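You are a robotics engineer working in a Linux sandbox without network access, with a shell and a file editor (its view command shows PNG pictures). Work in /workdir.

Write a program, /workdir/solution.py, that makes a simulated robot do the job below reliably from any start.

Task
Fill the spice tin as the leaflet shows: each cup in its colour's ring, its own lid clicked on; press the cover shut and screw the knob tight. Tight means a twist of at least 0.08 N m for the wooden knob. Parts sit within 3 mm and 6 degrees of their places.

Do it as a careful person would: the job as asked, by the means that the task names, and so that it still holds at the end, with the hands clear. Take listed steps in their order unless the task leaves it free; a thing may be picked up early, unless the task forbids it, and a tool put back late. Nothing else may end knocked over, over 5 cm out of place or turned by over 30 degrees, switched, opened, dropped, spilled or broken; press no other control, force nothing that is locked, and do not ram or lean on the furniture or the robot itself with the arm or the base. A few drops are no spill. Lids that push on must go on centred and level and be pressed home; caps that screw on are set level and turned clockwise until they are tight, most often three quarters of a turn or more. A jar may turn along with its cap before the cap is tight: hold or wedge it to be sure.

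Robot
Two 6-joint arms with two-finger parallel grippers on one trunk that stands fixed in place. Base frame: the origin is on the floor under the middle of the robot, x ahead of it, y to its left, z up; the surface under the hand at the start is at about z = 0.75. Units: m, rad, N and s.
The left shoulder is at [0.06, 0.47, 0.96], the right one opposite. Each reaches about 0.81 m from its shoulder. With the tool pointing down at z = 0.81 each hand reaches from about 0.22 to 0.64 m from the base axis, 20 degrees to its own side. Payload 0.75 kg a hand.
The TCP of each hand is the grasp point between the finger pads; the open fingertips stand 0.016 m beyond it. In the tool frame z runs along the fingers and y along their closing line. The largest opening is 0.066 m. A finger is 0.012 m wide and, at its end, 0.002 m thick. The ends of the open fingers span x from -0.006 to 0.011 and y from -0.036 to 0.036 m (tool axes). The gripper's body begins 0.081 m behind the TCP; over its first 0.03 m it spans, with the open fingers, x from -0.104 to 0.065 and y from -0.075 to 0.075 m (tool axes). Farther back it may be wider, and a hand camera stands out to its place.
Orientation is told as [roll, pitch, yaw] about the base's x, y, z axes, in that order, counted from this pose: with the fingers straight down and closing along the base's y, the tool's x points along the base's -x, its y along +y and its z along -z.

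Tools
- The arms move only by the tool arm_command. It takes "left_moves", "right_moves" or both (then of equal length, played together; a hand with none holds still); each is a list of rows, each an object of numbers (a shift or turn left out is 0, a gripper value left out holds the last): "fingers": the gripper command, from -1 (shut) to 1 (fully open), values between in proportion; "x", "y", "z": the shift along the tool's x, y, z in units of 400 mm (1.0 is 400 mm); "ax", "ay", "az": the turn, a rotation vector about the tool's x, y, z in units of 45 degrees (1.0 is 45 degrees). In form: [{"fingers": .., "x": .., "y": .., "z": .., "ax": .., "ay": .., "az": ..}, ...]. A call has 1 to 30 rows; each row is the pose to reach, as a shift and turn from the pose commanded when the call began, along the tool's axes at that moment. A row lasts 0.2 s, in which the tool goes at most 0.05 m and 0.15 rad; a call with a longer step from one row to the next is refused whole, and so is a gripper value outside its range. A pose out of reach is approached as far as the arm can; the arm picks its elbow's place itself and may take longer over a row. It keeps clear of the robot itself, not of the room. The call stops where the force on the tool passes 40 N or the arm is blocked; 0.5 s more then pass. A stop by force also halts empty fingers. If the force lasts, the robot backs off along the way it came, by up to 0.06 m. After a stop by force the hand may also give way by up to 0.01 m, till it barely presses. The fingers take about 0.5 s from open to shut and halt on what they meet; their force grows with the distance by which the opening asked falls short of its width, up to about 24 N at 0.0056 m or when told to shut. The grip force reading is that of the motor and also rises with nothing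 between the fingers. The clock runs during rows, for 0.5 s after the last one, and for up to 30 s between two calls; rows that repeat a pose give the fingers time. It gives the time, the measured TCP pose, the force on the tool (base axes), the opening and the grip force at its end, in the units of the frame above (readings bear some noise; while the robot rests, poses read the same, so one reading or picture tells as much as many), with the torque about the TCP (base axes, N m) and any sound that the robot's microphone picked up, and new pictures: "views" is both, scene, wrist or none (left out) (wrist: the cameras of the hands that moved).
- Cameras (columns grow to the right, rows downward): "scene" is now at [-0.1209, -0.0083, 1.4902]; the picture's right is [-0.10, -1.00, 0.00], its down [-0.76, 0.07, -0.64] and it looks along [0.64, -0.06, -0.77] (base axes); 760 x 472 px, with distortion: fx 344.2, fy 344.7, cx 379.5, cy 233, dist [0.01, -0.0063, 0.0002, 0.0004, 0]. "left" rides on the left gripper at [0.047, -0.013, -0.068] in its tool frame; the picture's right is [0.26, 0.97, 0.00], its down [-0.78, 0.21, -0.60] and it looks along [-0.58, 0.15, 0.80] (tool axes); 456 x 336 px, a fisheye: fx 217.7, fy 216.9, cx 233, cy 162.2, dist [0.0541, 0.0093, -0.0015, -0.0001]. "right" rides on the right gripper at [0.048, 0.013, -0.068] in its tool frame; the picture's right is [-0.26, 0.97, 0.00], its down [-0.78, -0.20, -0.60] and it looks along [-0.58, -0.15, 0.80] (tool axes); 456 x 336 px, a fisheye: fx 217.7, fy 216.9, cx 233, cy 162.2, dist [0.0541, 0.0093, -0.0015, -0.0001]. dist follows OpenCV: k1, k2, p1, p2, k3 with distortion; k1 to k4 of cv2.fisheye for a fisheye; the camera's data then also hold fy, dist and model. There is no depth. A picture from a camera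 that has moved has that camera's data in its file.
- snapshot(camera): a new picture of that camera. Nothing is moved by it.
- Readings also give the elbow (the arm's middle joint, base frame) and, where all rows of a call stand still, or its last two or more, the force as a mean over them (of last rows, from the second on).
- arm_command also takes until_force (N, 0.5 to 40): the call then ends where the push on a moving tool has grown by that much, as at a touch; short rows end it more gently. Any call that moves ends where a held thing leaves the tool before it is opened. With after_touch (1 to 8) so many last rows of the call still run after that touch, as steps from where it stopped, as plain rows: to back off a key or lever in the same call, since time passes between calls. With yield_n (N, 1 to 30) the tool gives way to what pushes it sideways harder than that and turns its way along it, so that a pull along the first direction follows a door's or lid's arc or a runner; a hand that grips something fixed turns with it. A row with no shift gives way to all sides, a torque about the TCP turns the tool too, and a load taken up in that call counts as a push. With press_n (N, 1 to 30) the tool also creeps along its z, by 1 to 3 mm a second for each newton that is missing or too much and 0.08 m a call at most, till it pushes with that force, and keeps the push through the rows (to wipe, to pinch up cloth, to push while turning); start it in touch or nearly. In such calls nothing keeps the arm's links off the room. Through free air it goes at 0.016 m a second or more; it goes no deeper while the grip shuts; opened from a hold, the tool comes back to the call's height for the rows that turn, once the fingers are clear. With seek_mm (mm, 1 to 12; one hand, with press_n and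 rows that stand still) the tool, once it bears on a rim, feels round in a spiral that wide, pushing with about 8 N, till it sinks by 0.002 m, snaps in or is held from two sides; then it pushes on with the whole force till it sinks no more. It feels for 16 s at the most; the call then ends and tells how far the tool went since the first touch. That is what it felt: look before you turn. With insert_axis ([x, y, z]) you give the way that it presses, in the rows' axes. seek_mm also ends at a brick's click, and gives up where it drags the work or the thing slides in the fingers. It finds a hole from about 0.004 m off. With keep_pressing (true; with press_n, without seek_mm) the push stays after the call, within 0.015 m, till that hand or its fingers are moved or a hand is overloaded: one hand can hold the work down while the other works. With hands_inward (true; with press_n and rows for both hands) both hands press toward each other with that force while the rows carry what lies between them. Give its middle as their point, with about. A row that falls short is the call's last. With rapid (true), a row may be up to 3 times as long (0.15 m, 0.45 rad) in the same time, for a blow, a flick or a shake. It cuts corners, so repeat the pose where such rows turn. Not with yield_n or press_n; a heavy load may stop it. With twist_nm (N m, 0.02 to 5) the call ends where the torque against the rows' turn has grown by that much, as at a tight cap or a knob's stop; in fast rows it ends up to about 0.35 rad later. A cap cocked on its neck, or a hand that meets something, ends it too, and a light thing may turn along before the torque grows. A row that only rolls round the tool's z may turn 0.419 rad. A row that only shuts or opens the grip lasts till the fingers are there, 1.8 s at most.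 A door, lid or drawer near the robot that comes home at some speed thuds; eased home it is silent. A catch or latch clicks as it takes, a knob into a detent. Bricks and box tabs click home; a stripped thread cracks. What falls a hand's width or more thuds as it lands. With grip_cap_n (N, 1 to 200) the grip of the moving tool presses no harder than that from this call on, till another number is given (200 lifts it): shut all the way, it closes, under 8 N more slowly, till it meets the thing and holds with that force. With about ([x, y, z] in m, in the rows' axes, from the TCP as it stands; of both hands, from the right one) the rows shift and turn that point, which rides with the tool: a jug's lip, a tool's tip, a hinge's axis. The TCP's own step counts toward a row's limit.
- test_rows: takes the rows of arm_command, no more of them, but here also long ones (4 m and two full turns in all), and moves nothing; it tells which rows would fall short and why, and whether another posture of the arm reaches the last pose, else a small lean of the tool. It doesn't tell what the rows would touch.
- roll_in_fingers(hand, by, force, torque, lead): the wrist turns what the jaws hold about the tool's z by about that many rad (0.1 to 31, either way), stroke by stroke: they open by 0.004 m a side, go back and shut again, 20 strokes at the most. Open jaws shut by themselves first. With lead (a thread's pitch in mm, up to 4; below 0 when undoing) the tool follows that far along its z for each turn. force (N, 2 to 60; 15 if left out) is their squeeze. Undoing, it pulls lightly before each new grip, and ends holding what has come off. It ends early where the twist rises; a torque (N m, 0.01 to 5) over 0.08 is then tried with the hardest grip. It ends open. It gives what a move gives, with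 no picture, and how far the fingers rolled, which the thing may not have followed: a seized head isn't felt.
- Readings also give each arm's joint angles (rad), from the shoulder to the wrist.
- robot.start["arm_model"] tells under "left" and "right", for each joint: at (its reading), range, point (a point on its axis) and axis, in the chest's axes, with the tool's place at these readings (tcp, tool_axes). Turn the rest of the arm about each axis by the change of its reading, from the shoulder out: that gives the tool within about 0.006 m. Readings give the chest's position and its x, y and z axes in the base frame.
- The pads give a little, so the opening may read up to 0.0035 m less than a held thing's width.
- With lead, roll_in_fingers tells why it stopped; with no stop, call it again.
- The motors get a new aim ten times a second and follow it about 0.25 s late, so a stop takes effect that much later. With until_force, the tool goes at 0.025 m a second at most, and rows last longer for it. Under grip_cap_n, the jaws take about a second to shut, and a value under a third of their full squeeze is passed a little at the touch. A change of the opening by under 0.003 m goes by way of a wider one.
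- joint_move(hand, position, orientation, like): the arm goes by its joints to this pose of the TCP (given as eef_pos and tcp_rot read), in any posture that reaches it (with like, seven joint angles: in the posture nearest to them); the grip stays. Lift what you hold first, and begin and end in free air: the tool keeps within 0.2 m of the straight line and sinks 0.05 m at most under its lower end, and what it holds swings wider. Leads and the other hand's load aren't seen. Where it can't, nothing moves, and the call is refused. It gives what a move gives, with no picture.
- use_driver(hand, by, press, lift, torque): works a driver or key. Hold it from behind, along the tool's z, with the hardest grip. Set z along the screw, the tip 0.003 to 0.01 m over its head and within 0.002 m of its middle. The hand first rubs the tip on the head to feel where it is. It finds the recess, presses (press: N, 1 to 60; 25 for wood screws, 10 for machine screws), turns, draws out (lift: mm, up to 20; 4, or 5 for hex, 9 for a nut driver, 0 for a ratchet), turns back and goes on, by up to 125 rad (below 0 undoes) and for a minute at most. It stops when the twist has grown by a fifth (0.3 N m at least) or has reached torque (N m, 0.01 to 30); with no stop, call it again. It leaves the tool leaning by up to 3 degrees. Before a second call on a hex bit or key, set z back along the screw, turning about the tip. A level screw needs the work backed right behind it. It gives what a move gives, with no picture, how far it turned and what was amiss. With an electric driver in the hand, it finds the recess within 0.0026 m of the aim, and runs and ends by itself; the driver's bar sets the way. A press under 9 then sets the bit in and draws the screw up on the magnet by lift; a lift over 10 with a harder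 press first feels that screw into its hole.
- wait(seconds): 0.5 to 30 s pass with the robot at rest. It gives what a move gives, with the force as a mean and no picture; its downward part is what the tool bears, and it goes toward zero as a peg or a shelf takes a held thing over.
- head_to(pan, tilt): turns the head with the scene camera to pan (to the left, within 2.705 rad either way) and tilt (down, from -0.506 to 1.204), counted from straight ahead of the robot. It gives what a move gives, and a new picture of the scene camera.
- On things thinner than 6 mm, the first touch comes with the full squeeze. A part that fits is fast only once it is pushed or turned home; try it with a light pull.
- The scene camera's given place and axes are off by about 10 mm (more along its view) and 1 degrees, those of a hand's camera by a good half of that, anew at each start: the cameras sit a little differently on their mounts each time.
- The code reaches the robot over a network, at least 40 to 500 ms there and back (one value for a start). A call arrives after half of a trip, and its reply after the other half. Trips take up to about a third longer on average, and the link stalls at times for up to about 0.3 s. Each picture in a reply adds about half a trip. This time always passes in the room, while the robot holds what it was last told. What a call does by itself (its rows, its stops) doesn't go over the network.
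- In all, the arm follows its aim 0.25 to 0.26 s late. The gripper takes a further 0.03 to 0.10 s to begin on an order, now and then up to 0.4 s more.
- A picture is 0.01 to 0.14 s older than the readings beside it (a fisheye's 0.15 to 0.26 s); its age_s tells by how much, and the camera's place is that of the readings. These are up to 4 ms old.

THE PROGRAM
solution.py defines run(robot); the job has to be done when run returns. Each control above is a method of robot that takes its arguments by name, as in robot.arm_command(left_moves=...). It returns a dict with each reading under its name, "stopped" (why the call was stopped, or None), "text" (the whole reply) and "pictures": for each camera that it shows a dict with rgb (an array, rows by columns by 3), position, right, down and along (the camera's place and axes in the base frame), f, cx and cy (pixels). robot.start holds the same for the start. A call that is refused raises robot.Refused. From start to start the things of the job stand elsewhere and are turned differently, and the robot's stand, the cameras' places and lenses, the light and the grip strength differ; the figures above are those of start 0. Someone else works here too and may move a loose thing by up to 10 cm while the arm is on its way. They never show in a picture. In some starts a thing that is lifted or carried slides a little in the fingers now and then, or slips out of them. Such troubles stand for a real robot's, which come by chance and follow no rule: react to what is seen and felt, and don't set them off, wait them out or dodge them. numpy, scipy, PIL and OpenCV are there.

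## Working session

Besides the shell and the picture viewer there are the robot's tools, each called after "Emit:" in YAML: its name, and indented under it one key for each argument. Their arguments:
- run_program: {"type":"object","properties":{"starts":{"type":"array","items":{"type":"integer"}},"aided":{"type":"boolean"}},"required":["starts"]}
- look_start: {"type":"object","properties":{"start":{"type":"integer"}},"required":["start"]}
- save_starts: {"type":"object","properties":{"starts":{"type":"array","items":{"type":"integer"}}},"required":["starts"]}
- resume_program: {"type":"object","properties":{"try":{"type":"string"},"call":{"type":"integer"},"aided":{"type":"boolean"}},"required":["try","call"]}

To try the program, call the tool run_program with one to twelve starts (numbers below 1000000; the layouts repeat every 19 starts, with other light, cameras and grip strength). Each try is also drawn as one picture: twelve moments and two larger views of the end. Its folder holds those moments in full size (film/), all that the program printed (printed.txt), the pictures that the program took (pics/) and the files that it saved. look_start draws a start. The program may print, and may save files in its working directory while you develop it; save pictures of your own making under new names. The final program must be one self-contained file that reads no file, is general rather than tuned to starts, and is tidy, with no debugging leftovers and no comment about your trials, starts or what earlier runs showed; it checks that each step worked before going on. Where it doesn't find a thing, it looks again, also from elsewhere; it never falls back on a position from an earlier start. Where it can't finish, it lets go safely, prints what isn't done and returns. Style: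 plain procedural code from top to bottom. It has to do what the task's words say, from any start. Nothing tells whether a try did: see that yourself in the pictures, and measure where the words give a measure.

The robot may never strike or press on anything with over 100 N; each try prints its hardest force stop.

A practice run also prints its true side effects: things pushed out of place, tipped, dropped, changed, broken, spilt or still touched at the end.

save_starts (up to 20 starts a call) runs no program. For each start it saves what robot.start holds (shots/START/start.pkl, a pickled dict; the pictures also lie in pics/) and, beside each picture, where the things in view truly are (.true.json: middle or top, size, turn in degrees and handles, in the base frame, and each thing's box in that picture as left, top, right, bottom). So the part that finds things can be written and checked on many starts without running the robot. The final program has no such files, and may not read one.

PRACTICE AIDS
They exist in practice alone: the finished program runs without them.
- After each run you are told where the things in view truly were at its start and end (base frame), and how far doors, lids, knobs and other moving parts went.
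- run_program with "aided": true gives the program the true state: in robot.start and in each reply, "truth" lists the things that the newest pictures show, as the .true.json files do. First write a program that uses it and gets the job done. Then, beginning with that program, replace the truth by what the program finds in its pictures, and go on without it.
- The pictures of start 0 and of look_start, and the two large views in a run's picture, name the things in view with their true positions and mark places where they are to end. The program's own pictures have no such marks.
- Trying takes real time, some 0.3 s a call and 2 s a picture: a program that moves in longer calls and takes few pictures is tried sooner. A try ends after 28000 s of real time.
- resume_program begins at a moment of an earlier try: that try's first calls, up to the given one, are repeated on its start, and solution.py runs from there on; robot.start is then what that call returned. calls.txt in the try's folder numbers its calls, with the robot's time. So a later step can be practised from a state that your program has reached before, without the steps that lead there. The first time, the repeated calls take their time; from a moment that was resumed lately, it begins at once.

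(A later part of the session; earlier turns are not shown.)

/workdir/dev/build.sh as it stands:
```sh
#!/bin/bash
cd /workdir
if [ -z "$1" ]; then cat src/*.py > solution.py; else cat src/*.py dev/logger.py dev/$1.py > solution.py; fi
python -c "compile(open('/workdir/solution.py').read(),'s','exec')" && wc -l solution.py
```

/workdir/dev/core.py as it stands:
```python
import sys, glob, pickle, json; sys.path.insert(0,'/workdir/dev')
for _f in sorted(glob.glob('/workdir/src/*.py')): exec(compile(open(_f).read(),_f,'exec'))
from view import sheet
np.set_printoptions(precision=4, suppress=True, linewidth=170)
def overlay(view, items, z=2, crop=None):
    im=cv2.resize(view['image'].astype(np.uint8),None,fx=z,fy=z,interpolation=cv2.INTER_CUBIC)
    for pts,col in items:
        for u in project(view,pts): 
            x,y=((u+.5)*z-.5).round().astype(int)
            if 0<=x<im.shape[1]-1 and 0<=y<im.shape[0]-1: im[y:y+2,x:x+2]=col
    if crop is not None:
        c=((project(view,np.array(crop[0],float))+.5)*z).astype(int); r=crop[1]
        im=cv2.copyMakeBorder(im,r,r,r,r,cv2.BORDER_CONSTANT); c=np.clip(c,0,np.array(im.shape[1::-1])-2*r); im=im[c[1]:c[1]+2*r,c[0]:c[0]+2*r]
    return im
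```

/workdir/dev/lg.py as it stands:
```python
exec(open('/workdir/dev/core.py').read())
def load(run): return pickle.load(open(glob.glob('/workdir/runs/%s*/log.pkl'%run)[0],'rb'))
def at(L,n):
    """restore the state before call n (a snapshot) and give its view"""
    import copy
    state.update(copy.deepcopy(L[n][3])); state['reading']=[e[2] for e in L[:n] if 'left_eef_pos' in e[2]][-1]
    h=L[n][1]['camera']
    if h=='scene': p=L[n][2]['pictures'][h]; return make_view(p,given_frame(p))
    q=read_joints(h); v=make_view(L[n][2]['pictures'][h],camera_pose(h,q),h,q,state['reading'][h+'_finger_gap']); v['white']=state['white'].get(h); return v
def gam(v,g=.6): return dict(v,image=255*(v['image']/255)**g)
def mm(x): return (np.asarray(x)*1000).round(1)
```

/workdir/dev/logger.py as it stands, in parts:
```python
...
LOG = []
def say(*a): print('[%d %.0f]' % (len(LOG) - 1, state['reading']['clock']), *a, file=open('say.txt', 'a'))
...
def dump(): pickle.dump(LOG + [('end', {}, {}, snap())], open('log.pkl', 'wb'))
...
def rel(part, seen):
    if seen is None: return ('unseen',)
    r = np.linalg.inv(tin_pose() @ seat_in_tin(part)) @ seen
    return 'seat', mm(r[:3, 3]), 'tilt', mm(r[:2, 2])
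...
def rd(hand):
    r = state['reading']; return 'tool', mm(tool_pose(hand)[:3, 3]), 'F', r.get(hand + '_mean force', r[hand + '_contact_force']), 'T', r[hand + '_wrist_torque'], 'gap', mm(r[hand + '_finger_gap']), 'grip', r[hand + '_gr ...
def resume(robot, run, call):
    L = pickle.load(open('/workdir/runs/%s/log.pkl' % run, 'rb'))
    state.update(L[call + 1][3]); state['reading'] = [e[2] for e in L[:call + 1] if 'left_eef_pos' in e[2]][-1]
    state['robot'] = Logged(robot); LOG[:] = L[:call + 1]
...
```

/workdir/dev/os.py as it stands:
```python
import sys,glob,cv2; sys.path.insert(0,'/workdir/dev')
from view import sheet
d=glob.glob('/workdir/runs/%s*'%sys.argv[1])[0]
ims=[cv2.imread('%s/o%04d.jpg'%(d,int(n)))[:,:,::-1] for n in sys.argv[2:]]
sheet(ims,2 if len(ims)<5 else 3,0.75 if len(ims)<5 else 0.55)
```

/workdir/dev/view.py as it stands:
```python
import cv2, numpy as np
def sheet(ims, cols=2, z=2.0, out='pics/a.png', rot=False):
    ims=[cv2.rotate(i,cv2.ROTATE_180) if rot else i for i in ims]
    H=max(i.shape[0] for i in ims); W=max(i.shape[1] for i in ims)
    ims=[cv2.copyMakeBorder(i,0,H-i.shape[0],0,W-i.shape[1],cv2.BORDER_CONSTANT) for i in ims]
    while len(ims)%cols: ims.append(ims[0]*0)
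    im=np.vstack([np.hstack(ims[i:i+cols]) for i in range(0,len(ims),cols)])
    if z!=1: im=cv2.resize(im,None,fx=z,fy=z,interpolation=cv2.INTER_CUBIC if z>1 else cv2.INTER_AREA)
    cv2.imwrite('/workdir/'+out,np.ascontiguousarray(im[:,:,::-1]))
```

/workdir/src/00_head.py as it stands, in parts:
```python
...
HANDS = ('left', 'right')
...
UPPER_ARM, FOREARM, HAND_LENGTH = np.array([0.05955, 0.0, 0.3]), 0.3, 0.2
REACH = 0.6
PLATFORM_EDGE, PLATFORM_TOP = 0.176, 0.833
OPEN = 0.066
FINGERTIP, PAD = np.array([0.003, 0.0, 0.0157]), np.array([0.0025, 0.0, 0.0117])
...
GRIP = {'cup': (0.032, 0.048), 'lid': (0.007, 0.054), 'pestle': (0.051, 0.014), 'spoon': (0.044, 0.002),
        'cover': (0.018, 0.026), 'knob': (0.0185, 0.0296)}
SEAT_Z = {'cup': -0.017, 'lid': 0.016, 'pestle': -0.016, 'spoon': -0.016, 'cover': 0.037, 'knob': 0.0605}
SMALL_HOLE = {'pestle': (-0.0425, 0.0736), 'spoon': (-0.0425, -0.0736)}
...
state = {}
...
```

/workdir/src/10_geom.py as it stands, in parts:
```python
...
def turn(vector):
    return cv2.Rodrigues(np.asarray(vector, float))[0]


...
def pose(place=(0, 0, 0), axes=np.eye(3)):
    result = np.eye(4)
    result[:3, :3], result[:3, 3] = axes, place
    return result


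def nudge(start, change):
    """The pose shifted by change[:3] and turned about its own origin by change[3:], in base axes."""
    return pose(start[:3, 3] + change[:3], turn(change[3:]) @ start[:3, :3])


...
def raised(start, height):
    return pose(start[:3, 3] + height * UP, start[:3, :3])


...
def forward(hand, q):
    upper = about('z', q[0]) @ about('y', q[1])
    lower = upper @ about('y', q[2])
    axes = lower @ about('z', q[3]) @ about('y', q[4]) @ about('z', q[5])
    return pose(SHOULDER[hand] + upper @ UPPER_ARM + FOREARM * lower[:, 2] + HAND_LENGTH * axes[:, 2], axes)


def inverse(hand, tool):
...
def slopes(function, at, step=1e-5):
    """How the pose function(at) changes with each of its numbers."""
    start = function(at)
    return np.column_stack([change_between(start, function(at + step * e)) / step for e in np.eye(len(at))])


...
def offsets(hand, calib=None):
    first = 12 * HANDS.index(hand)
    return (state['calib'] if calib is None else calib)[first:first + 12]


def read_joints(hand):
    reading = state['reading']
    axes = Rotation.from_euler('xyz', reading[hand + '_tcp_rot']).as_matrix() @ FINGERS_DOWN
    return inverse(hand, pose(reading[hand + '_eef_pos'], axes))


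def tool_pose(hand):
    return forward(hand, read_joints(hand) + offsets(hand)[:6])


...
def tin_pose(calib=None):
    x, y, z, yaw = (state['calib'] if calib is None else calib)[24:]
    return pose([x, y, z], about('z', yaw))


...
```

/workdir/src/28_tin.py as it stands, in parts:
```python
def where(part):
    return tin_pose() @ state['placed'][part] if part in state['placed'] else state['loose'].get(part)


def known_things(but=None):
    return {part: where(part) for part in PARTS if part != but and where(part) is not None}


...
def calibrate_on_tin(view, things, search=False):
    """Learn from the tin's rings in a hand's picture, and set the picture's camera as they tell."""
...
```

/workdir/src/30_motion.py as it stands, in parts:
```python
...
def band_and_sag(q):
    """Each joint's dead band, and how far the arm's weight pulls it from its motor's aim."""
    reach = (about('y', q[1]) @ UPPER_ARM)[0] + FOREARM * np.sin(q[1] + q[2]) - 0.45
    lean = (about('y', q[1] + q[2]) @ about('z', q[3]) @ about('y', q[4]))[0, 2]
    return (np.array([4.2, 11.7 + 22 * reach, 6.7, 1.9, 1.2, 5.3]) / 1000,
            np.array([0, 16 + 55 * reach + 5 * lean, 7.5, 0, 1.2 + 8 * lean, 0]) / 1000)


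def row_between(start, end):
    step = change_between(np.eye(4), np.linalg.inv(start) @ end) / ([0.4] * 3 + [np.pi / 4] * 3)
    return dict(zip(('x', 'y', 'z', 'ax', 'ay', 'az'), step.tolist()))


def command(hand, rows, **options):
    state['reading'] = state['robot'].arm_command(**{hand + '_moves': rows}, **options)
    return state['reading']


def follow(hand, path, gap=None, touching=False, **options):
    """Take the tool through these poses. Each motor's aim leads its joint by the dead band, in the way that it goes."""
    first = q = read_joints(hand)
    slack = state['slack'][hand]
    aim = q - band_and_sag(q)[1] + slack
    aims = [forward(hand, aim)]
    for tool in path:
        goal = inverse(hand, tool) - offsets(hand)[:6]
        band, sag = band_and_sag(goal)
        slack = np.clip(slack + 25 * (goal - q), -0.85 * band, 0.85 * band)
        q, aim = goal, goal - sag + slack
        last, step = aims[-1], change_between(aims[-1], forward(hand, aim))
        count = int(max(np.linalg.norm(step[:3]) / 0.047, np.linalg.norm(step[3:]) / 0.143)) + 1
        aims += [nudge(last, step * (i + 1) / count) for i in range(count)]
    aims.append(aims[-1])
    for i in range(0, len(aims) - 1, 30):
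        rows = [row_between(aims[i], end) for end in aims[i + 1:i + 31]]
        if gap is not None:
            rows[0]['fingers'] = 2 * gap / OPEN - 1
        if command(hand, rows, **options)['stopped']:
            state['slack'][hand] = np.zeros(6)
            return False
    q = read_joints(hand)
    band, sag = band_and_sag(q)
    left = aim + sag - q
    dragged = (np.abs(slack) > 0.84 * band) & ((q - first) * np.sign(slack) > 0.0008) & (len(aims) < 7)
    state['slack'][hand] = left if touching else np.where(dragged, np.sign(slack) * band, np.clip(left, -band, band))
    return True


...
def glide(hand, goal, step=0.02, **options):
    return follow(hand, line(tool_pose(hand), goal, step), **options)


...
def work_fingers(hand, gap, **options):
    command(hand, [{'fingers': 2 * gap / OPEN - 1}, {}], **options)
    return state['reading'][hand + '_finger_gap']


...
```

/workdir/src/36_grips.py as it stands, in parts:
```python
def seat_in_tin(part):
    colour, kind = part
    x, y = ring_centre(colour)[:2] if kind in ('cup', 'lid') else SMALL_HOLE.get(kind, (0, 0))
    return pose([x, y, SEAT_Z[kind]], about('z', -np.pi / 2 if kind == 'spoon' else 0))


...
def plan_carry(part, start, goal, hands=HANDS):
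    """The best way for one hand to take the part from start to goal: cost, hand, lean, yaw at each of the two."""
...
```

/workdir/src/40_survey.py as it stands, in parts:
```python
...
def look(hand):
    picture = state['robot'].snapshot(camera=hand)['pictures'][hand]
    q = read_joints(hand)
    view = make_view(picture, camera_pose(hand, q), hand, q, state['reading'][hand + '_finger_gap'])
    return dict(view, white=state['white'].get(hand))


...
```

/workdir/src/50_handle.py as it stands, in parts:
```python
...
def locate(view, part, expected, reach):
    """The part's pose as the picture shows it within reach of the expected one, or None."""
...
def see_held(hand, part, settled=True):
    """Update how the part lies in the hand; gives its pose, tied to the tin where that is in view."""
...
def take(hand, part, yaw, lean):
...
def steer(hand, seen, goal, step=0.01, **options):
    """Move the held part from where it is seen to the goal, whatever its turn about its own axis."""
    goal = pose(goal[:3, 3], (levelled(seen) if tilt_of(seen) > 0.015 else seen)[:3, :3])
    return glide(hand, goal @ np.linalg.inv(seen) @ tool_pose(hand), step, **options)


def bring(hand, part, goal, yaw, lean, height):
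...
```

```bash
cd /workdir && cat > dev/e9.py <<'E'
def run(robot):
    try:
        resume(robot, '016_start1', 128); hand = 'left'
        part = ('yellow', 'cup'); goal = tin_pose() @ seat_in_tin(part)
        glide(hand, raised(tool_pose(hand), -0.013), 0.005); seen = see_held(hand, part); say(*rd(hand))
        work_fingers(hand, GRIP[part[1]][1] + 0.006)
        glide(hand, raised(tool_pose(hand), 0.06), gap=None); work_fingers(hand, OPEN)
        view = look(hand); calibrate_on_tin(view, {**known_things(), part: goal}); seen = locate(view, part, goal, 0.004); say(*rel(part, seen))
        state['placed'][part] = seat_in_tin(part)
        part = ('yellow', 'lid'); goal = tin_pose() @ seat_in_tin(part)
        cost, hand, lean, y0, y1 = plan_carry(part, where(part), goal)
        say(part, cost, hand, lean, y0, y1)
        take(hand, part, y0, lean); say(*rd(hand))
        seen = bring(hand, part, goal, y1, lean, 0.014)
        t0 = tool_pose(hand); say(*rd(hand))
        for k in range(1, 11):
            command(hand, [row_between(np.eye(4), pose(-0.005 * t0[2, :3])), row_between(np.eye(4), pose(-0.005 * t0[2, :3]))]); say(k, *rd(hand)); see_held(hand, part)
    finally:
        dump()
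E
dev/build.sh e9
```

```text
1117 solution.py
```

Emit:
resume_program:
  try: "016_start1"
  call: 128
  aided: true

```text
start 1: the program ran to its end; ended at 200 s after 42 calls; force stops 0; side effects: spice ginger lid is still touched; picture: runs/017_start1/film.png
truly, at the start (base frame, m): green spice cup middle [0.31, 0.261, 0.779], turned -139.0 degrees; brown spice cup middle [0.435, 0.419, 0.777], turned 111.0 degrees; yellow spice cup middle [0.39, 0.16, 0.779], turned -90.0 degrees; red spice cup middle [0.23, 0.16, 0.779], turned -90.0 degrees; blue spice cup middle [0.39, 0.34, 0.779], turned -90.0 degrees; orange spice cup middle [0.307, 0.189, 0.779], turned -90.0 degrees; black spice cup middle [0.39, 0.25, 0.779], turned -90.0 degrees; brass spice spoon middle [0.47, 0.34, 0.786], turned -90.0 degrees; brass pestle middle [0.47, 0.16, 0.787], turned -90.0 degrees; green cup lid middle [0.23, -0.23, 0.764], turned -90.0 degrees; brown cup lid middle [0.23, 0.25, 0.764], turned -90.0 degrees; yellow cup lid middle [0.23, -0.39, 0.764], turned -90.0 degrees; red cup lid middle [0.23, -0.31, 0.764], turned -90.0 degrees; blue cup lid middle [0.288, 0.39, 0.764], turned 75.0 degrees; orange cup lid middle [0.23, -0.15, 0.764], turned -90.0 degrees; black cup lid middle [0.457, 0.222, 0.764], turned 8.0 degrees
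truly, at the end (base frame, m): green spice cup middle [0.31, 0.261, 0.779], turned -139.0 degrees; brown spice cup middle [0.435, 0.419, 0.777], turned 111.0 degrees; yellow spice cup middle [0.405, 0.025, 0.783], turned 164.0 degrees; red spice cup middle [0.23, 0.16, 0.779], turned -90.0 degrees; blue spice cup middle [0.39, 0.34, 0.779], turned -90.0 degrees; orange spice cup middle [0.307, 0.189, 0.779], turned -90.0 degrees; black spice cup middle [0.39, 0.25, 0.779], turned -90.0 degrees; brass spice spoon middle [0.47, 0.34, 0.786], turned -90.0 degrees; brass pestle middle [0.47, 0.16, 0.787], turned -90.0 degrees; green cup lid middle [0.23, -0.23, 0.764], turned -90.0 degrees; brown cup lid middle [0.23, 0.25, 0.764], turned -90.0 degrees; yellow cup lid middle [0.412, 0.03, 0.807], turned 139.0 degrees; red cup lid middle [0.23, -0.31, 0.764], turned -90.0 degrees; blue cup lid middle [0.288, 0.39, 0.764], turned 75.0 degrees; orange cup lid middle [0.23, -0.15, 0.764], turned -90.0 degrees; black cup lid middle [0.457, 0.222, 0.764], turned 8.0 degrees
```

```bash
cd /workdir && d=$(ls -d runs/* | tail -1); grep -v "tin left\|tin right" $d/say.txt
```

```text
[130 150]   in hand True KEPT 0.80/0.59 45 slid [ 0.9 -0.3  0.3  6.9 19.8 -0.3] gap 45.3
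[130 150]   held seat [0.3 0.1 0.3] tilt [-5.9  2. ]
[130 150] tool [402.9  17.9 803.3] F [-6.1, 6.7, 3.2] T [0.09, 0.13, 0.08] gap 45.3 grip 33.0
[134 154]   locate ('yellow', 'cup') True 0.74 82 moved [-1.1 -1.2 -1.6] tilt [12.2 18. ] vs truth [-1.6 -6.5 -2. ] 0
[134 154] seat [-1.  -1.2 -1.6] tilt [12.1 18. ]
[134 154] ('yellow', 'lid') 0.7839783661162116 right 0.3 2.748893571891069 0.5235987755982988
[135 161]  travel left [0.32 0.47 1.  ] room 28.7 err [-0.9 -0.8 -1.1  0.2  2.  -1.1]
[137 169]  travel right [ 0.231 -0.39   0.827] room 25.1 err [-0.2  1.7 -0.8 -0.6 -0.8  0.6]
[138 169]   locate ('yellow', 'lid') True 0.93 93 moved [-3.1 -1.2 -1.6] tilt [11.7 -5.4] vs truth [-3.  -1.2 -1.6] 0
[143 175]   in hand True NEW 0.97/0.25 70 slid [-0.2  0.  -1.   0.3  2.3 -0.2] gap 52.4
[143 175]   held seat [-174.7 -410.5   41.6] tilt [ 7.1 -5.1]
[143 175] tool [ 230.1 -392.1  854.9] F [-0.2, 0.5, -5.1] T [0.08, -0.11, -0.02] gap 52.4 grip 33.1
[145 184]  travel right [0.405 0.018 0.855] room 12.0 err [ 2.2 -1.8  2.7 -2.  -4.7 -0.6]
[146 184]   in hand True KEPT 0.91/0.84 68 slid [ 0.3 -0.1 -0.1 -0.4  6.7  0.3] gap 52.4
[146 184]   held seat [ 2.6 -3.2 45.3] tilt [-4.6  1.7]
[148 186]   in hand True KEPT 0.89/0.90 68 slid [ 0.4  0.  -0.2 -1.3  2.8  1.1] gap 52.4
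[148 186]   held seat [-0.3  0.9 14.8] tilt [-8.8  3.7]
[150 187]   in hand True KEPT 0.89/0.87 68 slid [ 0.4 -0.  -0.3 -1.9  5.2  1.6] gap 52.4
[150 187]   held seat [-0.5 -0.  14.9] tilt [-7.3  2.4]
[150 187] tool [404.5  18.9 827.7] F [2.1, 4.9, -2.4] T [0.07, -0.07, -0.03] gap 52.4 grip 33.4
[151 188] 1 tool [404.5  19.3 826.2] F [4.1, 8.7, -1.7] T [-0.1, 0.04, 0.0] gap 52.4 grip 32.7
[152 188]   in hand True KEPT 0.89/0.88 68 slid [ 0.4  0.  -0.1 -1.5  1.3  1.3] gap 52.4
[152 188]   held seat [-0.4  1.1 12.9] tilt [-10.3  -2.1]
[153 190] 2 tool [405.5  20.1 825.2] F [3.2, 6.0, 0.7] T [-0.08, 0.08, -0.03] gap 52.4 grip 32.7
[154 190]   in hand True KEPT 0.93/0.90 71 slid [ 0.4  0.  -0.2 -1.8  4.2  1.5] gap 52.4
[154 190]   held seat [ 0.7  2.  11.9] tilt [-15.4  -7.7]
[155 191] 3 tool [406.5  20.9 825.2] F [0.8, 3.3, 1.7] T [-0.1, 0.15, -0.01] gap 52.4 grip 33.2
[156 191]   in hand True KEPT 0.89/0.91 68 slid [ 0.4  0.  -0.2 -1.   4.8  0.9] gap 52.4
[156 191]   held seat [ 1.8  2.9 11.9] tilt [-21.8 -15. ]
[157 192] 4 tool [406.9  21.4 822.3] F [-0.6, -1.1, 2.9] T [-0.06, 0.07, 0.05] gap 52.4 grip 33.1
[158 192]   in hand True KEPT 0.80/0.81 61 slid [ 0.5  0.  -0.3 -1.4  5.1  1.2] gap 52.4
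[158 192]   held seat [2.4 3.  9.5] tilt [-23.1 -17.8]
[159 193] 5 tool [407.9  22.4 821.8] F [-0.1, -1.6, 6.0] T [-0.2, 0.18, 0.06] gap 52.4 grip 32.5
[160 193]   in hand True KEPT 0.79/0.83 60 slid [ 0.5 -0.  -0.4 -2.5  6.4  2.2] gap 52.4
[160 193]   held seat [3.2 4.4 8.4] tilt [-28.8 -21.3]
[161 194] 6 tool [409.4  23.6 820.9] F [-1.3, -2.5, 9.0] T [-0.32, 0.08, -0.03] gap 52.4 grip 33.1
[162 194]   in hand True NEW 0.87/0.38 65 slid [ 0.6 -0.  -0.3 -1.  44.2  1. ] gap 52.4
[162 194]   held seat [4.3 4.9 8.2] tilt [ 3.6 -5.7]
[163 196] 7 tool [411.2  24.4 820.6] F [-2.2, -4.6, 10.3] T [-0.4, 0.06, -0.01] gap 52.4 grip 32.5
[164 196]   in hand True NEW 0.92/0.44 66 slid [ 0.4 -0.  -0.4  1.4 50.4 -1.5] gap 52.4
[164 196]   held seat [5.5 5.6 8. ] tilt [39.1 15.6]
[165 197] 8 tool [412.8  24.9 817.4] F [-3.7, -6.3, 11.8] T [-0.29, 0.04, 0.08] gap 52.4 grip 32.9
[166 197]   in hand False NEW 0.50/0.29 38 slid [ 1.9 -0.8 -0.6  3.3 81.6 -4.5] gap 52.4
[167 198] 9 tool [413.5  25.8 816.5] F [-3.5, -6.9, 16.4] T [-0.34, 0.05, 0.08] gap 52.4 grip 33.1
[168 198]   in hand True NEW 0.51/0.28 41 slid [ 4.8  1.3 -0.9 -1.1 -0.5  1.2] gap 52.4
[168 198]   held seat [2.8 5.7 3.2] tilt [34.5  7.9]
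[169 200] 10 tool [414.1  27.1 814.8] F [-6.2, -10.0, 19.3] T [-0.24, 0.22, 0.06] gap 52.4 grip 33.0
[170 200]   in hand True KEPT 0.54/0.37 43 slid [ 0.4  0.6 -1.4 -5.6 10.5  6.7] gap 52.4
[170 200]   held seat [3.7 7.5 0.8] tilt [33.3  4.3]
```

```bash
cd /workdir && cat > dev/t6.py <<'E'
exec(open('/workdir/dev/lg.py').read())
def rq(r,h): state['reading']=r; return read_joints(h)
def track(L):
    cmd={h:forward(h,rq(L[0][2],h)-band_and_sag(rq(L[0][2],h))[1]) for h in HANDS}; out=[]
    for n,e in enumerate(L):
        if e[0]!='arm_command': continue
        if e[2]['stopped']: break
        for h in HANDS:
            if h+'_moves' in e[1]:
                r=e[1][h+'_moves'][-1]
                cmd[h]=cmd[h]@pose([.4*r.get(k,0) for k in 'xyz'],turn([np.pi/4*r.get(k,0) for k in('ax','ay','az')]))
                q=rq(e[2],h); a=inverse(h,cmd[h]); b,s=band_and_sag(q); J=slopes(lambda q:forward(h,q),q)
                W=np.r_[e[2].get(h+'_mean force',e[2][h+'_contact_force']),e[2][h+'_wrist_torque']]
                out.append((n,h,a+s-q,-J.T@W,q))
    return out
if __name__=='__main__':
  for run in ('014','017','013'):
    D=track(load(run)); E=np.array([d[2] for d in D]); T=np.array([d[3] for d in D])
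    print(run,len(D))
    for j in range(6):
        k,c=np.polyfit(T[:,j],E[:,j],1); r=np.corrcoef(T[:,j],E[:,j])[0,1]
        print('  j',j,'K %.1f'%(1/k),'offs %.1f'%(c*1e3),'r %.2f'%r,'res %.1f'%(np.std(E[:,j]-k*T[:,j]-c)*1e3),'tau pct',np.percentile(T[:,j],[5,25,75,95]).round(2))
  for d in track(load('017'))[-14:]: print(d[0],mm(d[2]),d[3].round(2))
E
python dev/t6.py
```

```text
014 80
  j 0 K 97.9 offs 0.5 r 0.55 res 4.4 tau pct [-0.41 -0.14  0.24  0.41]
  j 1 K -163.7 offs -0.4 r -0.52 res 10.4 tau pct [-1.77 -1.09  0.51  1.33]
  j 2 K 551.9 offs -3.6 r 0.53 res 7.3 tau pct [-3.44 -2.53  2.01  3.6 ]
  j 3 K 111.1 offs 0.9 r 0.59 res 2.3 tau pct [-0.27 -0.12  0.18  0.28]
  j 4 K -3239.7 offs 1.9 r -0.12 res 5.3 tau pct [-2.79 -2.14  1.79  3.22]
  j 5 K 19.8 offs -0.9 r 0.83 res 2.9 tau pct [-0.11 -0.09  0.09  0.12]
017 92
  j 0 K 124.1 offs 0.7 r 0.59 res 4.1 tau pct [-0.59 -0.12  0.33  0.65]
  j 1 K 235.3 offs 1.6 r 0.62 res 11.5 tau pct [-2.17 -0.97  1.03  4.95]
  j 2 K 361.2 offs 1.6 r 0.60 res 7.2 tau pct [-3.35 -1.64  1.36  2.95]
  j 3 K 217.2 offs -0.2 r 0.31 res 2.5 tau pct [-0.18 -0.06  0.18  0.4 ]
  j 4 K 3862.1 offs -1.9 r 0.07 res 5.0 tau pct [-2.64 -1.45  0.58  2.27]
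  j 5 K 18.8 offs 0.3 r 0.77 res 3.5 tau pct [-0.1  -0.06  0.08  0.12]
013 54
  j 0 K 76.1 offs -0.1 r 0.59 res 4.6 tau pct [-0.5  -0.17  0.12  0.3 ]
  j 1 K 268.2 offs -4.4 r 0.56 res 12.6 tau pct [-2.15 -1.38  0.52  6.81]
  j 2 K 402.2 offs 1.0 r 0.72 res 5.5 tau pct [-3.24 -1.3   2.11  3.6 ]
  j 3 K -203.0 offs 0.1 r -0.24 res 2.6 tau pct [-0.25 -0.09  0.06  0.17]
  j 4 K 1890.8 offs -1.6 r 0.15 res 5.6 tau pct [-2.43 -0.8   1.27  2.8 ]
  j 5 K 17.3 offs -0.5 r 0.81 res 3.1 tau pct [-0.11 -0.07  0.07  0.11]
144 [  5.   12.8 -10.6  -5.1   2.2   8.2] [-0.11 -0.57 -2.55 -0.02 -1.56  0.03]
145 [ 7.4 11.6 -5.2 -5.8 -3.5 11.9] [ 0.86 -1.11 -3.29  0.06 -2.33  0.05]
147 [ 4.3 10.8  8.6 -2.9 -6.4  3.2] [-0.04  1.22  0.37  0.02 -0.21  0.04]
149 [ -4.  -17.   13.5  -5.4  -9.5   4. ] [-0.61 -0.65  0.81 -0.14  0.99 -0.04]
151 [-4.2 -8.6  8.6 -5.6 -6.9  5.6] [-0.96  0.14  2.1  -0.12  1.65  0.02]
153 [-3.9 -2.1  8.7 -3.4 -6.3  2.9] [-0.45  1.22  2.11 -0.02  1.23 -0.02]
155 [-3.4  7.7  5.3 -1.8 -2.9  3.6] [-0.73  1.29  1.36 -0.16  0.58 -0.01]
157 [-3.1 11.   6.  -2.3 -4.2  3. ] [ 0.03  1.49  0.53  0.07 -0.15  0.05]
159 [-3.7 17.6  6.8  1.1 -5.3  1.7] [ 0.44  3.17  1.37  0.25 -0.18  0.08]
161 [-3.2 23.   9.4  3.9 -5.4  1.9] [ 0.25  4.75  1.95  0.34 -0.32  0.05]
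163 [-2.1 30.9  7.9  6.6 -2.6  4.3] [ 0.52  5.19  1.69  0.47 -0.72  0.1 ]
165 [-0.9 32.4 10.4  8.7 -3.1  4.9] [ 0.28  5.88  1.64  0.43 -0.91  0.15]
167 [-0.3 38.5 12.4  6.9 -6.8  4.1] [ 0.59  8.59  3.07  0.65 -0.74  0.17]
169 [-0.1 42.3 15.6  5.  -9.3  6.7] [ 0.35  9.78  2.87  0.39 -1.29  0.08]
```

```bash
cd /workdir && python - <<'E'
s=open('src/30_motion.py').read()
s=s.replace('''def follow(hand, path, gap=None, touching=False, **options):
    """Take the tool through these poses. Each motor's aim leads its joint by the dead band, in the way that it goes."""''','''def give(hand, q):
    """How far each motor's aim must lead its joint for the fingers to push straight down with one newton."""
    return -slopes(lambda q: forward(hand, q) @ pose(PAD), q)[2] / STIFFNESS


def follow(hand, path, gap=None, push=0.0, **options):
    """Take the tool through these poses, pushing down at the end with so many newtons.

    Each motor's aim leads its joint by the dead band, in the way that it goes."""''')
s=s.replace('''    for tool in path:
        goal = inverse(hand, tool) - offsets(hand)[:6]
        band, sag = band_and_sag(goal)
        slack = np.clip(slack + 25 * (goal - q), -0.85 * band, 0.85 * band)
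        q, aim = goal, goal - sag + slack
''','''    for tool, force in zip(path, np.linspace(0, push, len(path) + 1)[1:]):
        goal = inverse(hand, tool) - offsets(hand)[:6]
        band, sag = band_and_sag(goal)
        lead = force * give(hand, goal) if force else 0
        slack = np.clip(slack + 25 * (goal - q) + lead, -0.85 * band, 0.85 * band)
        q, aim = goal, goal - sag + slack + lead
''')
s=s.replace("left if touching else","left if push else")
open('src/30_motion.py','w').write(s)
s=open('src/00_head.py').read()
s=s.replace("REACH = 0.6\n","REACH = 0.6\nSTIFFNESS = np.array([60, 240, 230, 60, 70, 18])\n")
open('src/00_head.py','w').write(s)
E
cat > dev/e9.py <<'E'
def run(robot):
    try:
        resume(robot, '017_start1', 146); hand = 'right'
        part = ('yellow', 'lid'); goal = tin_pose() @ seat_in_tin(part)
        seen = see_held(hand, part)
        for z in (0.024, 0.014, 0.006, 0.002):
            steer(hand, seen, raised(goal, z), 0.005); seen = see_held(hand, part); say(z, *rd(hand))
        for f in (3, 6, 9, 12, 15, 18, 21, 25):
            glide(hand, tool_pose(hand), push=f); say(f, *rd(hand)); seen = see_held(hand, part)
    finally:
        dump()
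E
dev/build.sh e9
```

```text
1118 solution.py
```

Emit:
resume_program:
  try: "017_start1"
  call: 146
  aided: true

```text
start 1: the program ran to its end; ended at 201 s after 25 calls; force stops 0; side effects: spice ginger lid is still touched; picture: runs/018_start1/film.png
truly, at the start (base frame, m): green spice cup middle [0.31, 0.261, 0.779], turned -139.0 degrees; brown spice cup middle [0.435, 0.419, 0.777], turned 111.0 degrees; yellow spice cup middle [0.39, 0.16, 0.779], turned -90.0 degrees; red spice cup middle [0.23, 0.16, 0.779], turned -90.0 degrees; blue spice cup middle [0.39, 0.34, 0.779], turned -90.0 degrees; orange spice cup middle [0.307, 0.189, 0.779], turned -90.0 degrees; black spice cup middle [0.39, 0.25, 0.779], turned -90.0 degrees; brass spice spoon middle [0.47, 0.34, 0.786], turned -90.0 degrees; brass pestle middle [0.47, 0.16, 0.787], turned -90.0 degrees; green cup lid middle [0.23, -0.23, 0.764], turned -90.0 degrees; brown cup lid middle [0.23, 0.25, 0.764], turned -90.0 degrees; yellow cup lid middle [0.23, -0.39, 0.764], turned -90.0 degrees; red cup lid middle [0.23, -0.31, 0.764], turned -90.0 degrees; blue cup lid middle [0.288, 0.39, 0.764], turned 75.0 degrees; orange cup lid middle [0.23, -0.15, 0.764], turned -90.0 degrees; black cup lid middle [0.457, 0.222, 0.764], turned 8.0 degrees
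truly, at the end (base frame, m): green spice cup middle [0.31, 0.261, 0.779], turned -139.0 degrees; brown spice cup middle [0.435, 0.419, 0.777], turned 111.0 degrees; yellow spice cup middle [0.404, 0.022, 0.783], turned 160.0 degrees; red spice cup middle [0.23, 0.16, 0.779], turned -90.0 degrees; blue spice cup middle [0.39, 0.34, 0.779], turned -90.0 degrees; orange spice cup middle [0.307, 0.189, 0.779], turned -90.0 degrees; black spice cup middle [0.39, 0.25, 0.779], turned -90.0 degrees; brass spice spoon middle [0.47, 0.34, 0.786], turned -90.0 degrees; brass pestle middle [0.47, 0.16, 0.787], turned -90.0 degrees; green cup lid middle [0.23, -0.23, 0.764], turned -90.0 degrees; brown cup lid middle [0.23, 0.25, 0.764], turned -90.0 degrees; yellow cup lid middle [0.404, 0.022, 0.804], turned 135.0 degrees; red cup lid middle [0.23, -0.31, 0.764], turned -90.0 degrees; blue cup lid middle [0.288, 0.39, 0.764], turned 75.0 degrees; orange cup lid middle [0.23, -0.15, 0.764], turned -90.0 degrees; black cup lid middle [0.457, 0.222, 0.764], turned 8.0 degrees
```

```bash
cd /workdir && d=$(ls -d runs/* | tail -1); grep -v "tin left\|tin right\|KEPT" $d/say.txt
```

```text
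[147 184]   held seat [ 2.6 -3.1 45.4] tilt [-4.6  1.8]
[149 186]   held seat [ 0.1  0.9 24.7] tilt [-12.3   2. ]
[149 186] 0.024 tool [405.   19.2 838.2] F [0.9, -0.1, 2.1] T [-0.06, 0.04, 0.08] gap 52.4 grip 32.9
[151 188]   held seat [ 0.3 -0.1 15.5] tilt [-13.7   0.2]
[151 188] 0.014 tool [405.   18.8 828.6] F [-0.4, 1.0, 2.7] T [-0.1, 0.11, 0.06] gap 52.4 grip 33.2
[153 189]   held seat [-1.8  1.2  8.1] tilt [-15.5  -2.6]
[153 189] 0.006 tool [403.   19.9 821.4] F [1.1, 0.0, 3.8] T [-0.16, 0.07, -0.01] gap 52.4 grip 33.3
[155 191]   held seat [-0.5  2.8  7.5] tilt [-7.  -7.9]
[155 191] 0.002 tool [404.7  21.  821.2] F [-4.8, -6.2, 7.2] T [-0.27, -0.05, -0.18] gap 52.4 grip 33.1
[156 192] 3 tool [405.2  21.3 821.2] F [-4.3, -4.8, 7.7] T [-0.02, -0.13, -0.13] gap 52.4 grip 33.1
[157 192]   held seat [0.  3.1 7.5] tilt [ -7.9 -10.5]
[158 193] 6 tool [405.4  20.4 819.9] F [-3.5, -5.0, 11.4] T [-0.14, -0.24, -0.04] gap 52.4 grip 33.0
[159 193]   in hand True NEW 0.93/0.39 74 slid [  0.1  -0.2  -0.7  11.9 -37.8  -9.1] gap 52.4
[159 193]   held seat [0.1 1.8 6.7] tilt [-46.6 -12.5]
[160 194] 9 tool [405.   19.4 816.4] F [1.6, 1.7, 14.0] T [-0.05, 0.04, 0.06] gap 52.4 grip 32.5
[161 194]   in hand True NEW 0.93/0.40 74 slid [ -0.7  -0.1  -0.4  18.1 -81.4 -10. ] gap 52.4
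[161 194]   held seat [0.2 0.9 3.9] tilt [-125.9  -33.2]
[162 194]    ! arm_command None heard: snap
[162 196] 12 tool [405.6  19.  813.6] F [4.3, 8.1, 15.5] T [0.05, 0.06, -0.04] gap 52.4 grip 33.1
[163 196]   in hand True NEW 0.51/0.35 42 slid [ 5.1  0.9 -3.9 -7.1 41.8  4.9] gap 52.4
[163 196]   held seat [-4.9 -1.6  3.3] tilt [-84.3 -22.5]
[164 197] 15 tool [405.7  18.8 813.1] F [3.0, 4.8, 20.3] T [-0.2, 0.02, 0.0] gap 51.9 grip 32.3
[165 197]   held seat [-5.  -2.1  3.5] tilt [-85.5 -25.3]
[166 198] 18 tool [405.6  18.7 811.4] F [2.4, 3.3, 21.9] T [-0.2, -0.07, 0.09] gap 52.1 grip 32.2
[167 198]   in hand True NEW 0.60/0.24 53 slid [ 5.7  1.   2.9 -2.6 -9.   1.5] gap 52.1
[167 198]   held seat [-9.8 -3.7 -2.7] tilt [-90.4 -33.7]
[168 199] 21 tool [404.2  18.  804.3] F [2.3, 6.7, 20.8] T [-0.14, -0.05, 0.0] gap 51.5 grip 29.8
[169 199]   in hand False NEW 0.44/0.33 38 slid [-2.6 -0.4 -0.4 -3.7  5.5  2.4] gap 51.5
[170 200] 25 tool [403.5  17.3 801.6] F [1.8, 2.8, 29.6] T [-0.18, 0.01, -0.06] gap 49.5 grip 32.7
[171 200]   in hand False NEW 0.48/0.16 41 slid [ -4.9  -0.1  -4.6   0.8 -21.4  -0.6] gap 49.5
```

```bash
cd /workdir && python dev/os.py 018 151 153 157 161 163 169; python - <<'E'
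import pickle
L=pickle.load(open('/workdir/runs/018_start1/log.pkl','rb')); r=L[162][2]; print(r.keys()); print(r['text'][:1200])
E
```

```text
dict_keys(['stopped', 'text', 'clock', 'left_eef_pos', 'left_tcp_rot', 'left_contact_force', 'left_wrist_torque', 'left_finger_gap', 'left_grasp_force', 'left_joint angles', 'left_elbow', 'right_eef_pos', 'right_tcp_rot', 'right_contact_force', 'right_wrist_torque', 'right_finger_gap', 'right_grasp_force', 'right_joint angles', 'right_elbow', "right joints allow a turn about the tool's z of", 'chest position', 'chest axes', 'head pan, tilt', 'heard', 'truth', 'pictures'])
clock: 195.6
left_eef_pos: [0.3148, 0.4768, 0.9998]
left_tcp_rot: [0.033, 0.017, -0.03]
left_contact_force: [2.5, 0.0, -1.0]
left_wrist_torque: [0.02, 0.0, -0.08]
left_finger_gap: 0.066
left_grasp_force: 0.0
left_joint angles: [0.0, -0.309, 0.0, 2.098, -0.035, 1.372, -0.023]
left_elbow: [0.0249, 0.47, 1.264]
right_eef_pos: [0.4035, 0.0229, 0.8144]
right_tcp_rot: [0.035, -0.318, 0.455]
right_contact_force: [4.3, 8.1, 15.5]
right_wrist_torque: [0.05, 0.06, -0.04]
right_finger_gap: 0.0524
right_grasp_force: 33.1
right_joint angles: [1.007, 0.848, 0.0, 1.098, -0.169, 0.913, 0.63]
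right_elbow: [0.201, -0.2469, 1.114]
right joints allow a turn about the tool's z of: [2.443, -3.665]
chest position: [-0.0003, 0.0001, 0.9602]
chest axes: [[1.0, 0.0, 0.0002], [0.0, 1.0, 0.0], [-0.0002, 0.0, 1.0]]
head pan, tilt: [-0.115, 1.114]
heard: snap
```

View /workdir/pics/a.png

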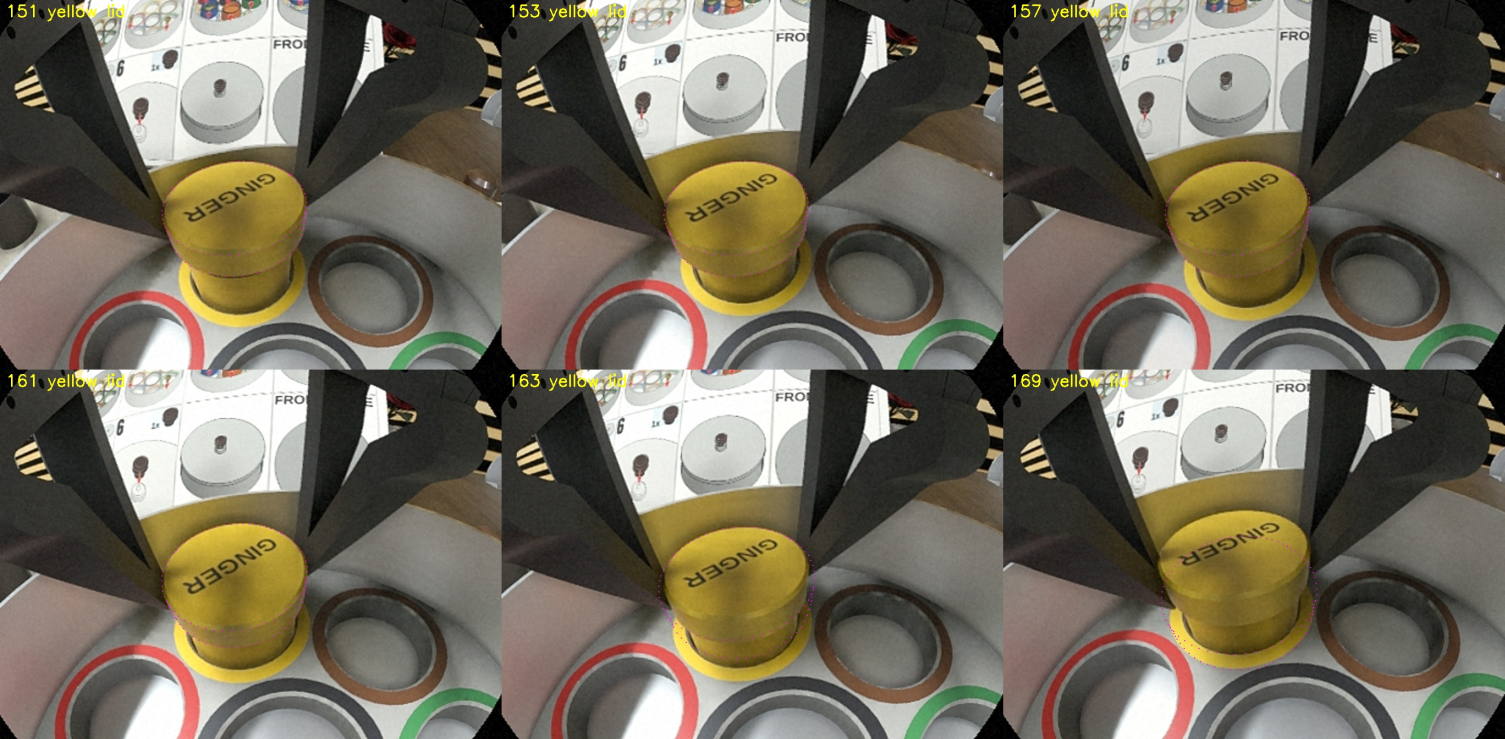

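```bash
cd /workdir && sed -i "s/'lid': 0.016,/'lid': 0.019,/" src/00_head.py && cat > dev/e9.py <<'E'
def run(robot):
    try:
        resume(robot, '017_start1', 146); hand = 'right'
        say([e[2]['head pan, tilt'] for e in LOG if 'head pan, tilt' in e[2]][::20])
        part = ('yellow', 'lid'); goal = tin_pose() @ seat_in_tin(part)
        seen = see_held(hand, part)
        for off in ((0, 0), (0.0015, 0), (0, 0.0015), (-0.0015, 0), (0, -0.0015), (0, 0), (0, 0), (0,0)):
            g = nudge(goal, np.r_[off, 0, 0, 0, 0])
            steer(hand, seen, raised(g, 0.018)); seen = see_held(hand, part)
            steer(hand, seen, raised(g, 0.009)); seen = see_held(hand, part)
            say('DOWN', off, *rel(part, seen)); steer(hand, seen, raised(g, 0.0), 0.004); seen = see_held(hand, part); say('  =>', *rel(part, seen), *rd(hand))
            glide(hand, tool_pose(hand), push=3); seen = see_held(hand, part); say('  => push', *rel(part, seen), *rd(hand))
            glide(hand, raised(tool_pose(hand), 0.03 - (seen - goal)[2, 3]), 0.01); seen = see_held(hand, part)
    finally:
        dump()
E
dev/build.sh e9
```

```text
1122 solution.py
```

Emit:
resume_program:
  try: "017_start1"
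  call: 146

```text
start 1: the program ran to its end; ended at 242 s after 81 calls; force stops 0; side effects: spice ginger lid is still touched; picture: runs/019_start1/film.png
truly, at the start (base frame, m): green spice cup middle [0.31, 0.261, 0.779], turned -139.0 degrees; brown spice cup middle [0.435, 0.419, 0.777], turned 111.0 degrees; yellow spice cup middle [0.39, 0.16, 0.779], turned -90.0 degrees; red spice cup middle [0.23, 0.16, 0.779], turned -90.0 degrees; blue spice cup middle [0.39, 0.34, 0.779], turned -90.0 degrees; orange spice cup middle [0.307, 0.189, 0.779], turned -90.0 degrees; black spice cup middle [0.39, 0.25, 0.779], turned -90.0 degrees; brass spice spoon middle [0.47, 0.34, 0.786], turned -90.0 degrees; brass pestle middle [0.47, 0.16, 0.787], turned -90.0 degrees; green cup lid middle [0.23, -0.23, 0.764], turned -90.0 degrees; brown cup lid middle [0.23, 0.25, 0.764], turned -90.0 degrees; yellow cup lid middle [0.23, -0.39, 0.764], turned -90.0 degrees; red cup lid middle [0.23, -0.31, 0.764], turned -90.0 degrees; blue cup lid middle [0.288, 0.39, 0.764], turned 75.0 degrees; orange cup lid middle [0.23, -0.15, 0.764], turned -90.0 degrees; black cup lid middle [0.457, 0.222, 0.764], turned 8.0 degrees
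truly, at the end (base frame, m): green spice cup middle [0.31, 0.261, 0.779], turned -139.0 degrees; brown spice cup middle [0.435, 0.42, 0.777], turned 111.0 degrees; yellow spice cup middle [0.403, 0.021, 0.809], turned 164.0 degrees; red spice cup middle [0.23, 0.16, 0.779], turned -90.0 degrees; blue spice cup middle [0.39, 0.34, 0.779], turned -90.0 degrees; orange spice cup middle [0.307, 0.189, 0.779], turned -90.0 degrees; black spice cup middle [0.39, 0.25, 0.779], turned -90.0 degrees; brass spice spoon middle [0.47, 0.34, 0.786], turned -90.0 degrees; brass pestle middle [0.47, 0.16, 0.787], turned -90.0 degrees; green cup lid middle [0.23, -0.23, 0.764], turned -90.0 degrees; brown cup lid middle [0.23, 0.25, 0.764], turned -90.0 degrees; yellow cup lid middle [0.403, 0.021, 0.83], turned 142.0 degrees; red cup lid middle [0.23, -0.31, 0.764], turned -90.0 degrees; blue cup lid middle [0.288, 0.39, 0.764], turned 75.0 degrees; orange cup lid middle [0.23, -0.15, 0.764], turned -90.0 degrees; black cup lid middle [0.457, 0.222, 0.764], turned 8.0 degrees
```

```bash
cd /workdir && d=$(ls -d runs/* | tail -1); head -1 $d/say.txt; grep "DOWN\|=>\|NEW\|False\|!" $d/say.txt
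```

```text
[146 184] [[-0.115, 1.114], [-0.115, 1.114], [-0.115, 1.114], [-0.115, 1.114], [-0.115, 1.114]]
[149 186]   tin right False 0.60 97 [-0.1  0.5 -0.6  0.   0.4  2.9]
[151 187]   tin right False 0.60 98 [-0.2  0.4 -0.9 -0.5 -0.   3.1]
[151 187] DOWN (0, 0) seat [-0.5  1.3  9.9] tilt [-13.8   0.4]
[153 189]   in hand True NEW 0.97/0.35 78 slid [  0.2  -0.1  -0.3  -1.4 -33.    1. ] gap 52.4
[153 189]   => seat [-0.5  0.7  4.4] tilt [-43.8 -25.4] tool [404.8  19.8 820. ] F [0.4, 3.8, 4.8] T [-0.04, 0.01, -0.06] gap 52.4 grip 32.9
[155 190]   => push seat [-0.4  0.4  3.9] tilt [-42.8 -22.6] tool [404.8  19.4 819.7] F [2.0, 3.3, 6.7] T [-0.07, -0.01, 0.02] gap 52.4 grip 33.2
[157 192]   in hand True NEW 0.82/0.50 64 slid [ -0.2   0.1   0.    2.5 -30.4  -1.7] gap 52.4
[159 193]   tin right False 0.57 93 [-0.6  0.5 -0.2 -0.1  0.5  1.4]
[161 194] DOWN (0.0015, 0) seat [ 1.6 -1.8 10. ] tilt [-8.3 -0.5]
[163 196]   => seat [ 0.6 -0.3  5.4] tilt [-8.8 -4.2] tool [407.3  19.6 821.7] F [-2.1, -4.9, 5.1] T [-0.12, 0.19, 0.08] gap 52.4 grip 33.0
[165 197]   tin right False 0.60 97 [ 0.1  0.1 -0.2 -0.5  0.1  1.9]
[165 197]   => push seat [0.8 1.  4.7] tilt [-10.2  -7.5] tool [407.4  20.2 821. ] F [2.4, 3.7, 6.2] T [-0.08, 0.1, 0.11] gap 52.4 grip 32.6
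[171 201] DOWN (0, 0.0015) seat [-0.3  1.1 10.5] tilt [ -7.9 -11.5]
[172 201]    ! arm_command None heard: snap
[173 203]   => seat [ 0.   0.3 -0.3] tilt [-14.3 -12.6] tool [407.   19.8 815.8] F [3.9, 6.0, 4.4] T [-0.25, 0.07, 0.01] gap 52.4 grip 33.0
[175 204]   => push seat [-0.   0.3 -0.4] tilt [-16.1 -13.6] tool [407.   19.8 815.9] F [1.2, 1.7, 4.7] T [-0.03, -0.18, 0.03] gap 52.4 grip 32.9
[181 209] DOWN (-0.0015, 0) seat [-0.4 -0.  12. ] tilt [-3.  -9.5]
[183 211]   tin right False 0.59 97 [-0.7 -0.2 -0.6 -0.3  0.5  0.4]
[183 211]   => seat [-1.2 -0.7  0.7] tilt [ -5.7 -14.4] tool [405.7  18.4 817.4] F [1.6, 2.1, 3.2] T [-0.08, 0.04, 0.09] gap 52.4 grip 32.7
[185 212]   => push seat [-0.6 -0.6  0.1] tilt [ -8.8 -13.6] tool [405.5  17.9 816.6] F [-2.1, -5.3, 4.8] T [0.12, -0.11, 0.08] gap 52.4 grip 32.9
[191 216] DOWN (0, -0.0015) seat [-0.7 -0.8  9.4] tilt [ -9.5 -12. ]
[193 218]   => seat [-0.5 -0.7  1.3] tilt [-4.3 -6.1] tool [404.4  16.2 818.5] F [-6.2, -8.5, 1.1] T [0.11, -0.04, -0.04] gap 52.4 grip 33.1
[195 219]   tin right False 0.59 97 [-1.7 -1.7 -0.4  0.3  0.4 -1.6]
[195 219]   => push seat [-2.1 -2.4 -0.4] tilt [-2.2 -5.2] tool [404.4  16.3 817. ] F [-1.6, -2.7, 4.9] T [-0.11, -0.12, -0.05] gap 52.4 grip 32.7
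[197 221]   tin right False 0.15 26 [-0.1 -0.2 -0.2 -0.1 -0.  -0.1]
[199 222]   tin right False 0.17 28 [ 0.1 -0.3 -0.1 -0.   0.1 -0.2]
[201 224]   tin right False 0.19 31 [-0.2  0.1 -0.2  0.1  0.1  0.1]
[201 224] DOWN (0, 0) seat [ 1.5  1.1 15.3] tilt [-2.2 -5.2]
[203 226]   tin right False 0.14 22 [-0.1  0.1 -0.1  0.   0.1  0.1]
[203 226]   => seat [ 3.3  3.3 15. ] tilt [-23.3 -26. ] tool [409.3  21.7 832.4] F [-6.1, -9.7, 15.7] T [-0.03, -0.06, -0.12] gap 52.4 grip 33.1
[205 227]   tin right False 0.14 22 [ 0.   0.2 -0.2  0.1  0.1  0.2]
[205 227]   => push seat [ 3.3  3.5 14.9] tilt [-22.4 -27.8] tool [409.4  21.9 832.3] F [-2.6, -4.4, 18.6] T [-0.18, 0.02, 0.02] gap 52.4 grip 33.0
[207 228]   tin right False 0.16 26 [-0.3 -0.1 -0.1 -0.   0.  -0.2]
[209 230]   tin right False 0.15 25 [ 0.1  0.1 -0.1 -0.1 -0.   0. ]
[211 231]   tin right False 0.37 60 [-2.1 -2.2 -1.  -0.6  0.3  0. ]
[211 231] DOWN (0, 0) seat [-1.2 -1.8  5.9] tilt [ 5.8 12.7]
[213 232]   tin right False 0.53 86 [-0.8  0.  -0.8 -0.6  0.3  0.6]
[213 232]   => seat [0.  1.8 2. ] tilt [-1.2 -0.4] tool [406.5  20.6 819.4] F [-2.6, -7.0, 2.0] T [-0.14, 0.13, 0.04] gap 52.4 grip 32.8
[215 233]   tin right False 0.52 85 [-0.7  0.3  0.2 -0.7 -0.1  1.4]
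[215 233]   => push seat [-0.8  1.2 -0.2] tilt [2.  4.4] tool [405.7  20.1 817.2] F [-6.6, -9.8, 3.3] T [0.12, -0.15, 0.01] gap 52.4 grip 33.0
[217 235]   tin right False 0.53 87 [-0.6  0.   0.1 -0.3  0.1  1. ]
[221 238]   tin right False 0.53 87 [-0.4  0.3  0.  -0.2  0.1  0.9]
[221 238] DOWN (0, 0) seat [-0.2  0.5  8.7] tilt [1.5 3. ]
[223 239]   tin right False 0.54 88 [-0.6 -0.  -0.2 -0.6  0.   1. ]
[223 239]   => seat [-0.7  0.2 -0. ] tilt [0.5 0.4] tool [405.8  19.  817.4] F [-0.1, -0.1, 1.6] T [-0.05, 0.05, 0.04] gap 52.4 grip 32.8
[225 240]   tin right False 0.52 86 [-0.4  0.1  0.  -0.4  0.   0.8]
[225 240]   => push seat [-0.5  0.3 -0.8] tilt [-0.5 -2.2] tool [406.   19.1 816.7] F [1.8, 3.8, 7.5] T [-0.06, 0.0, -0.08] gap 52.4 grip 32.9
```

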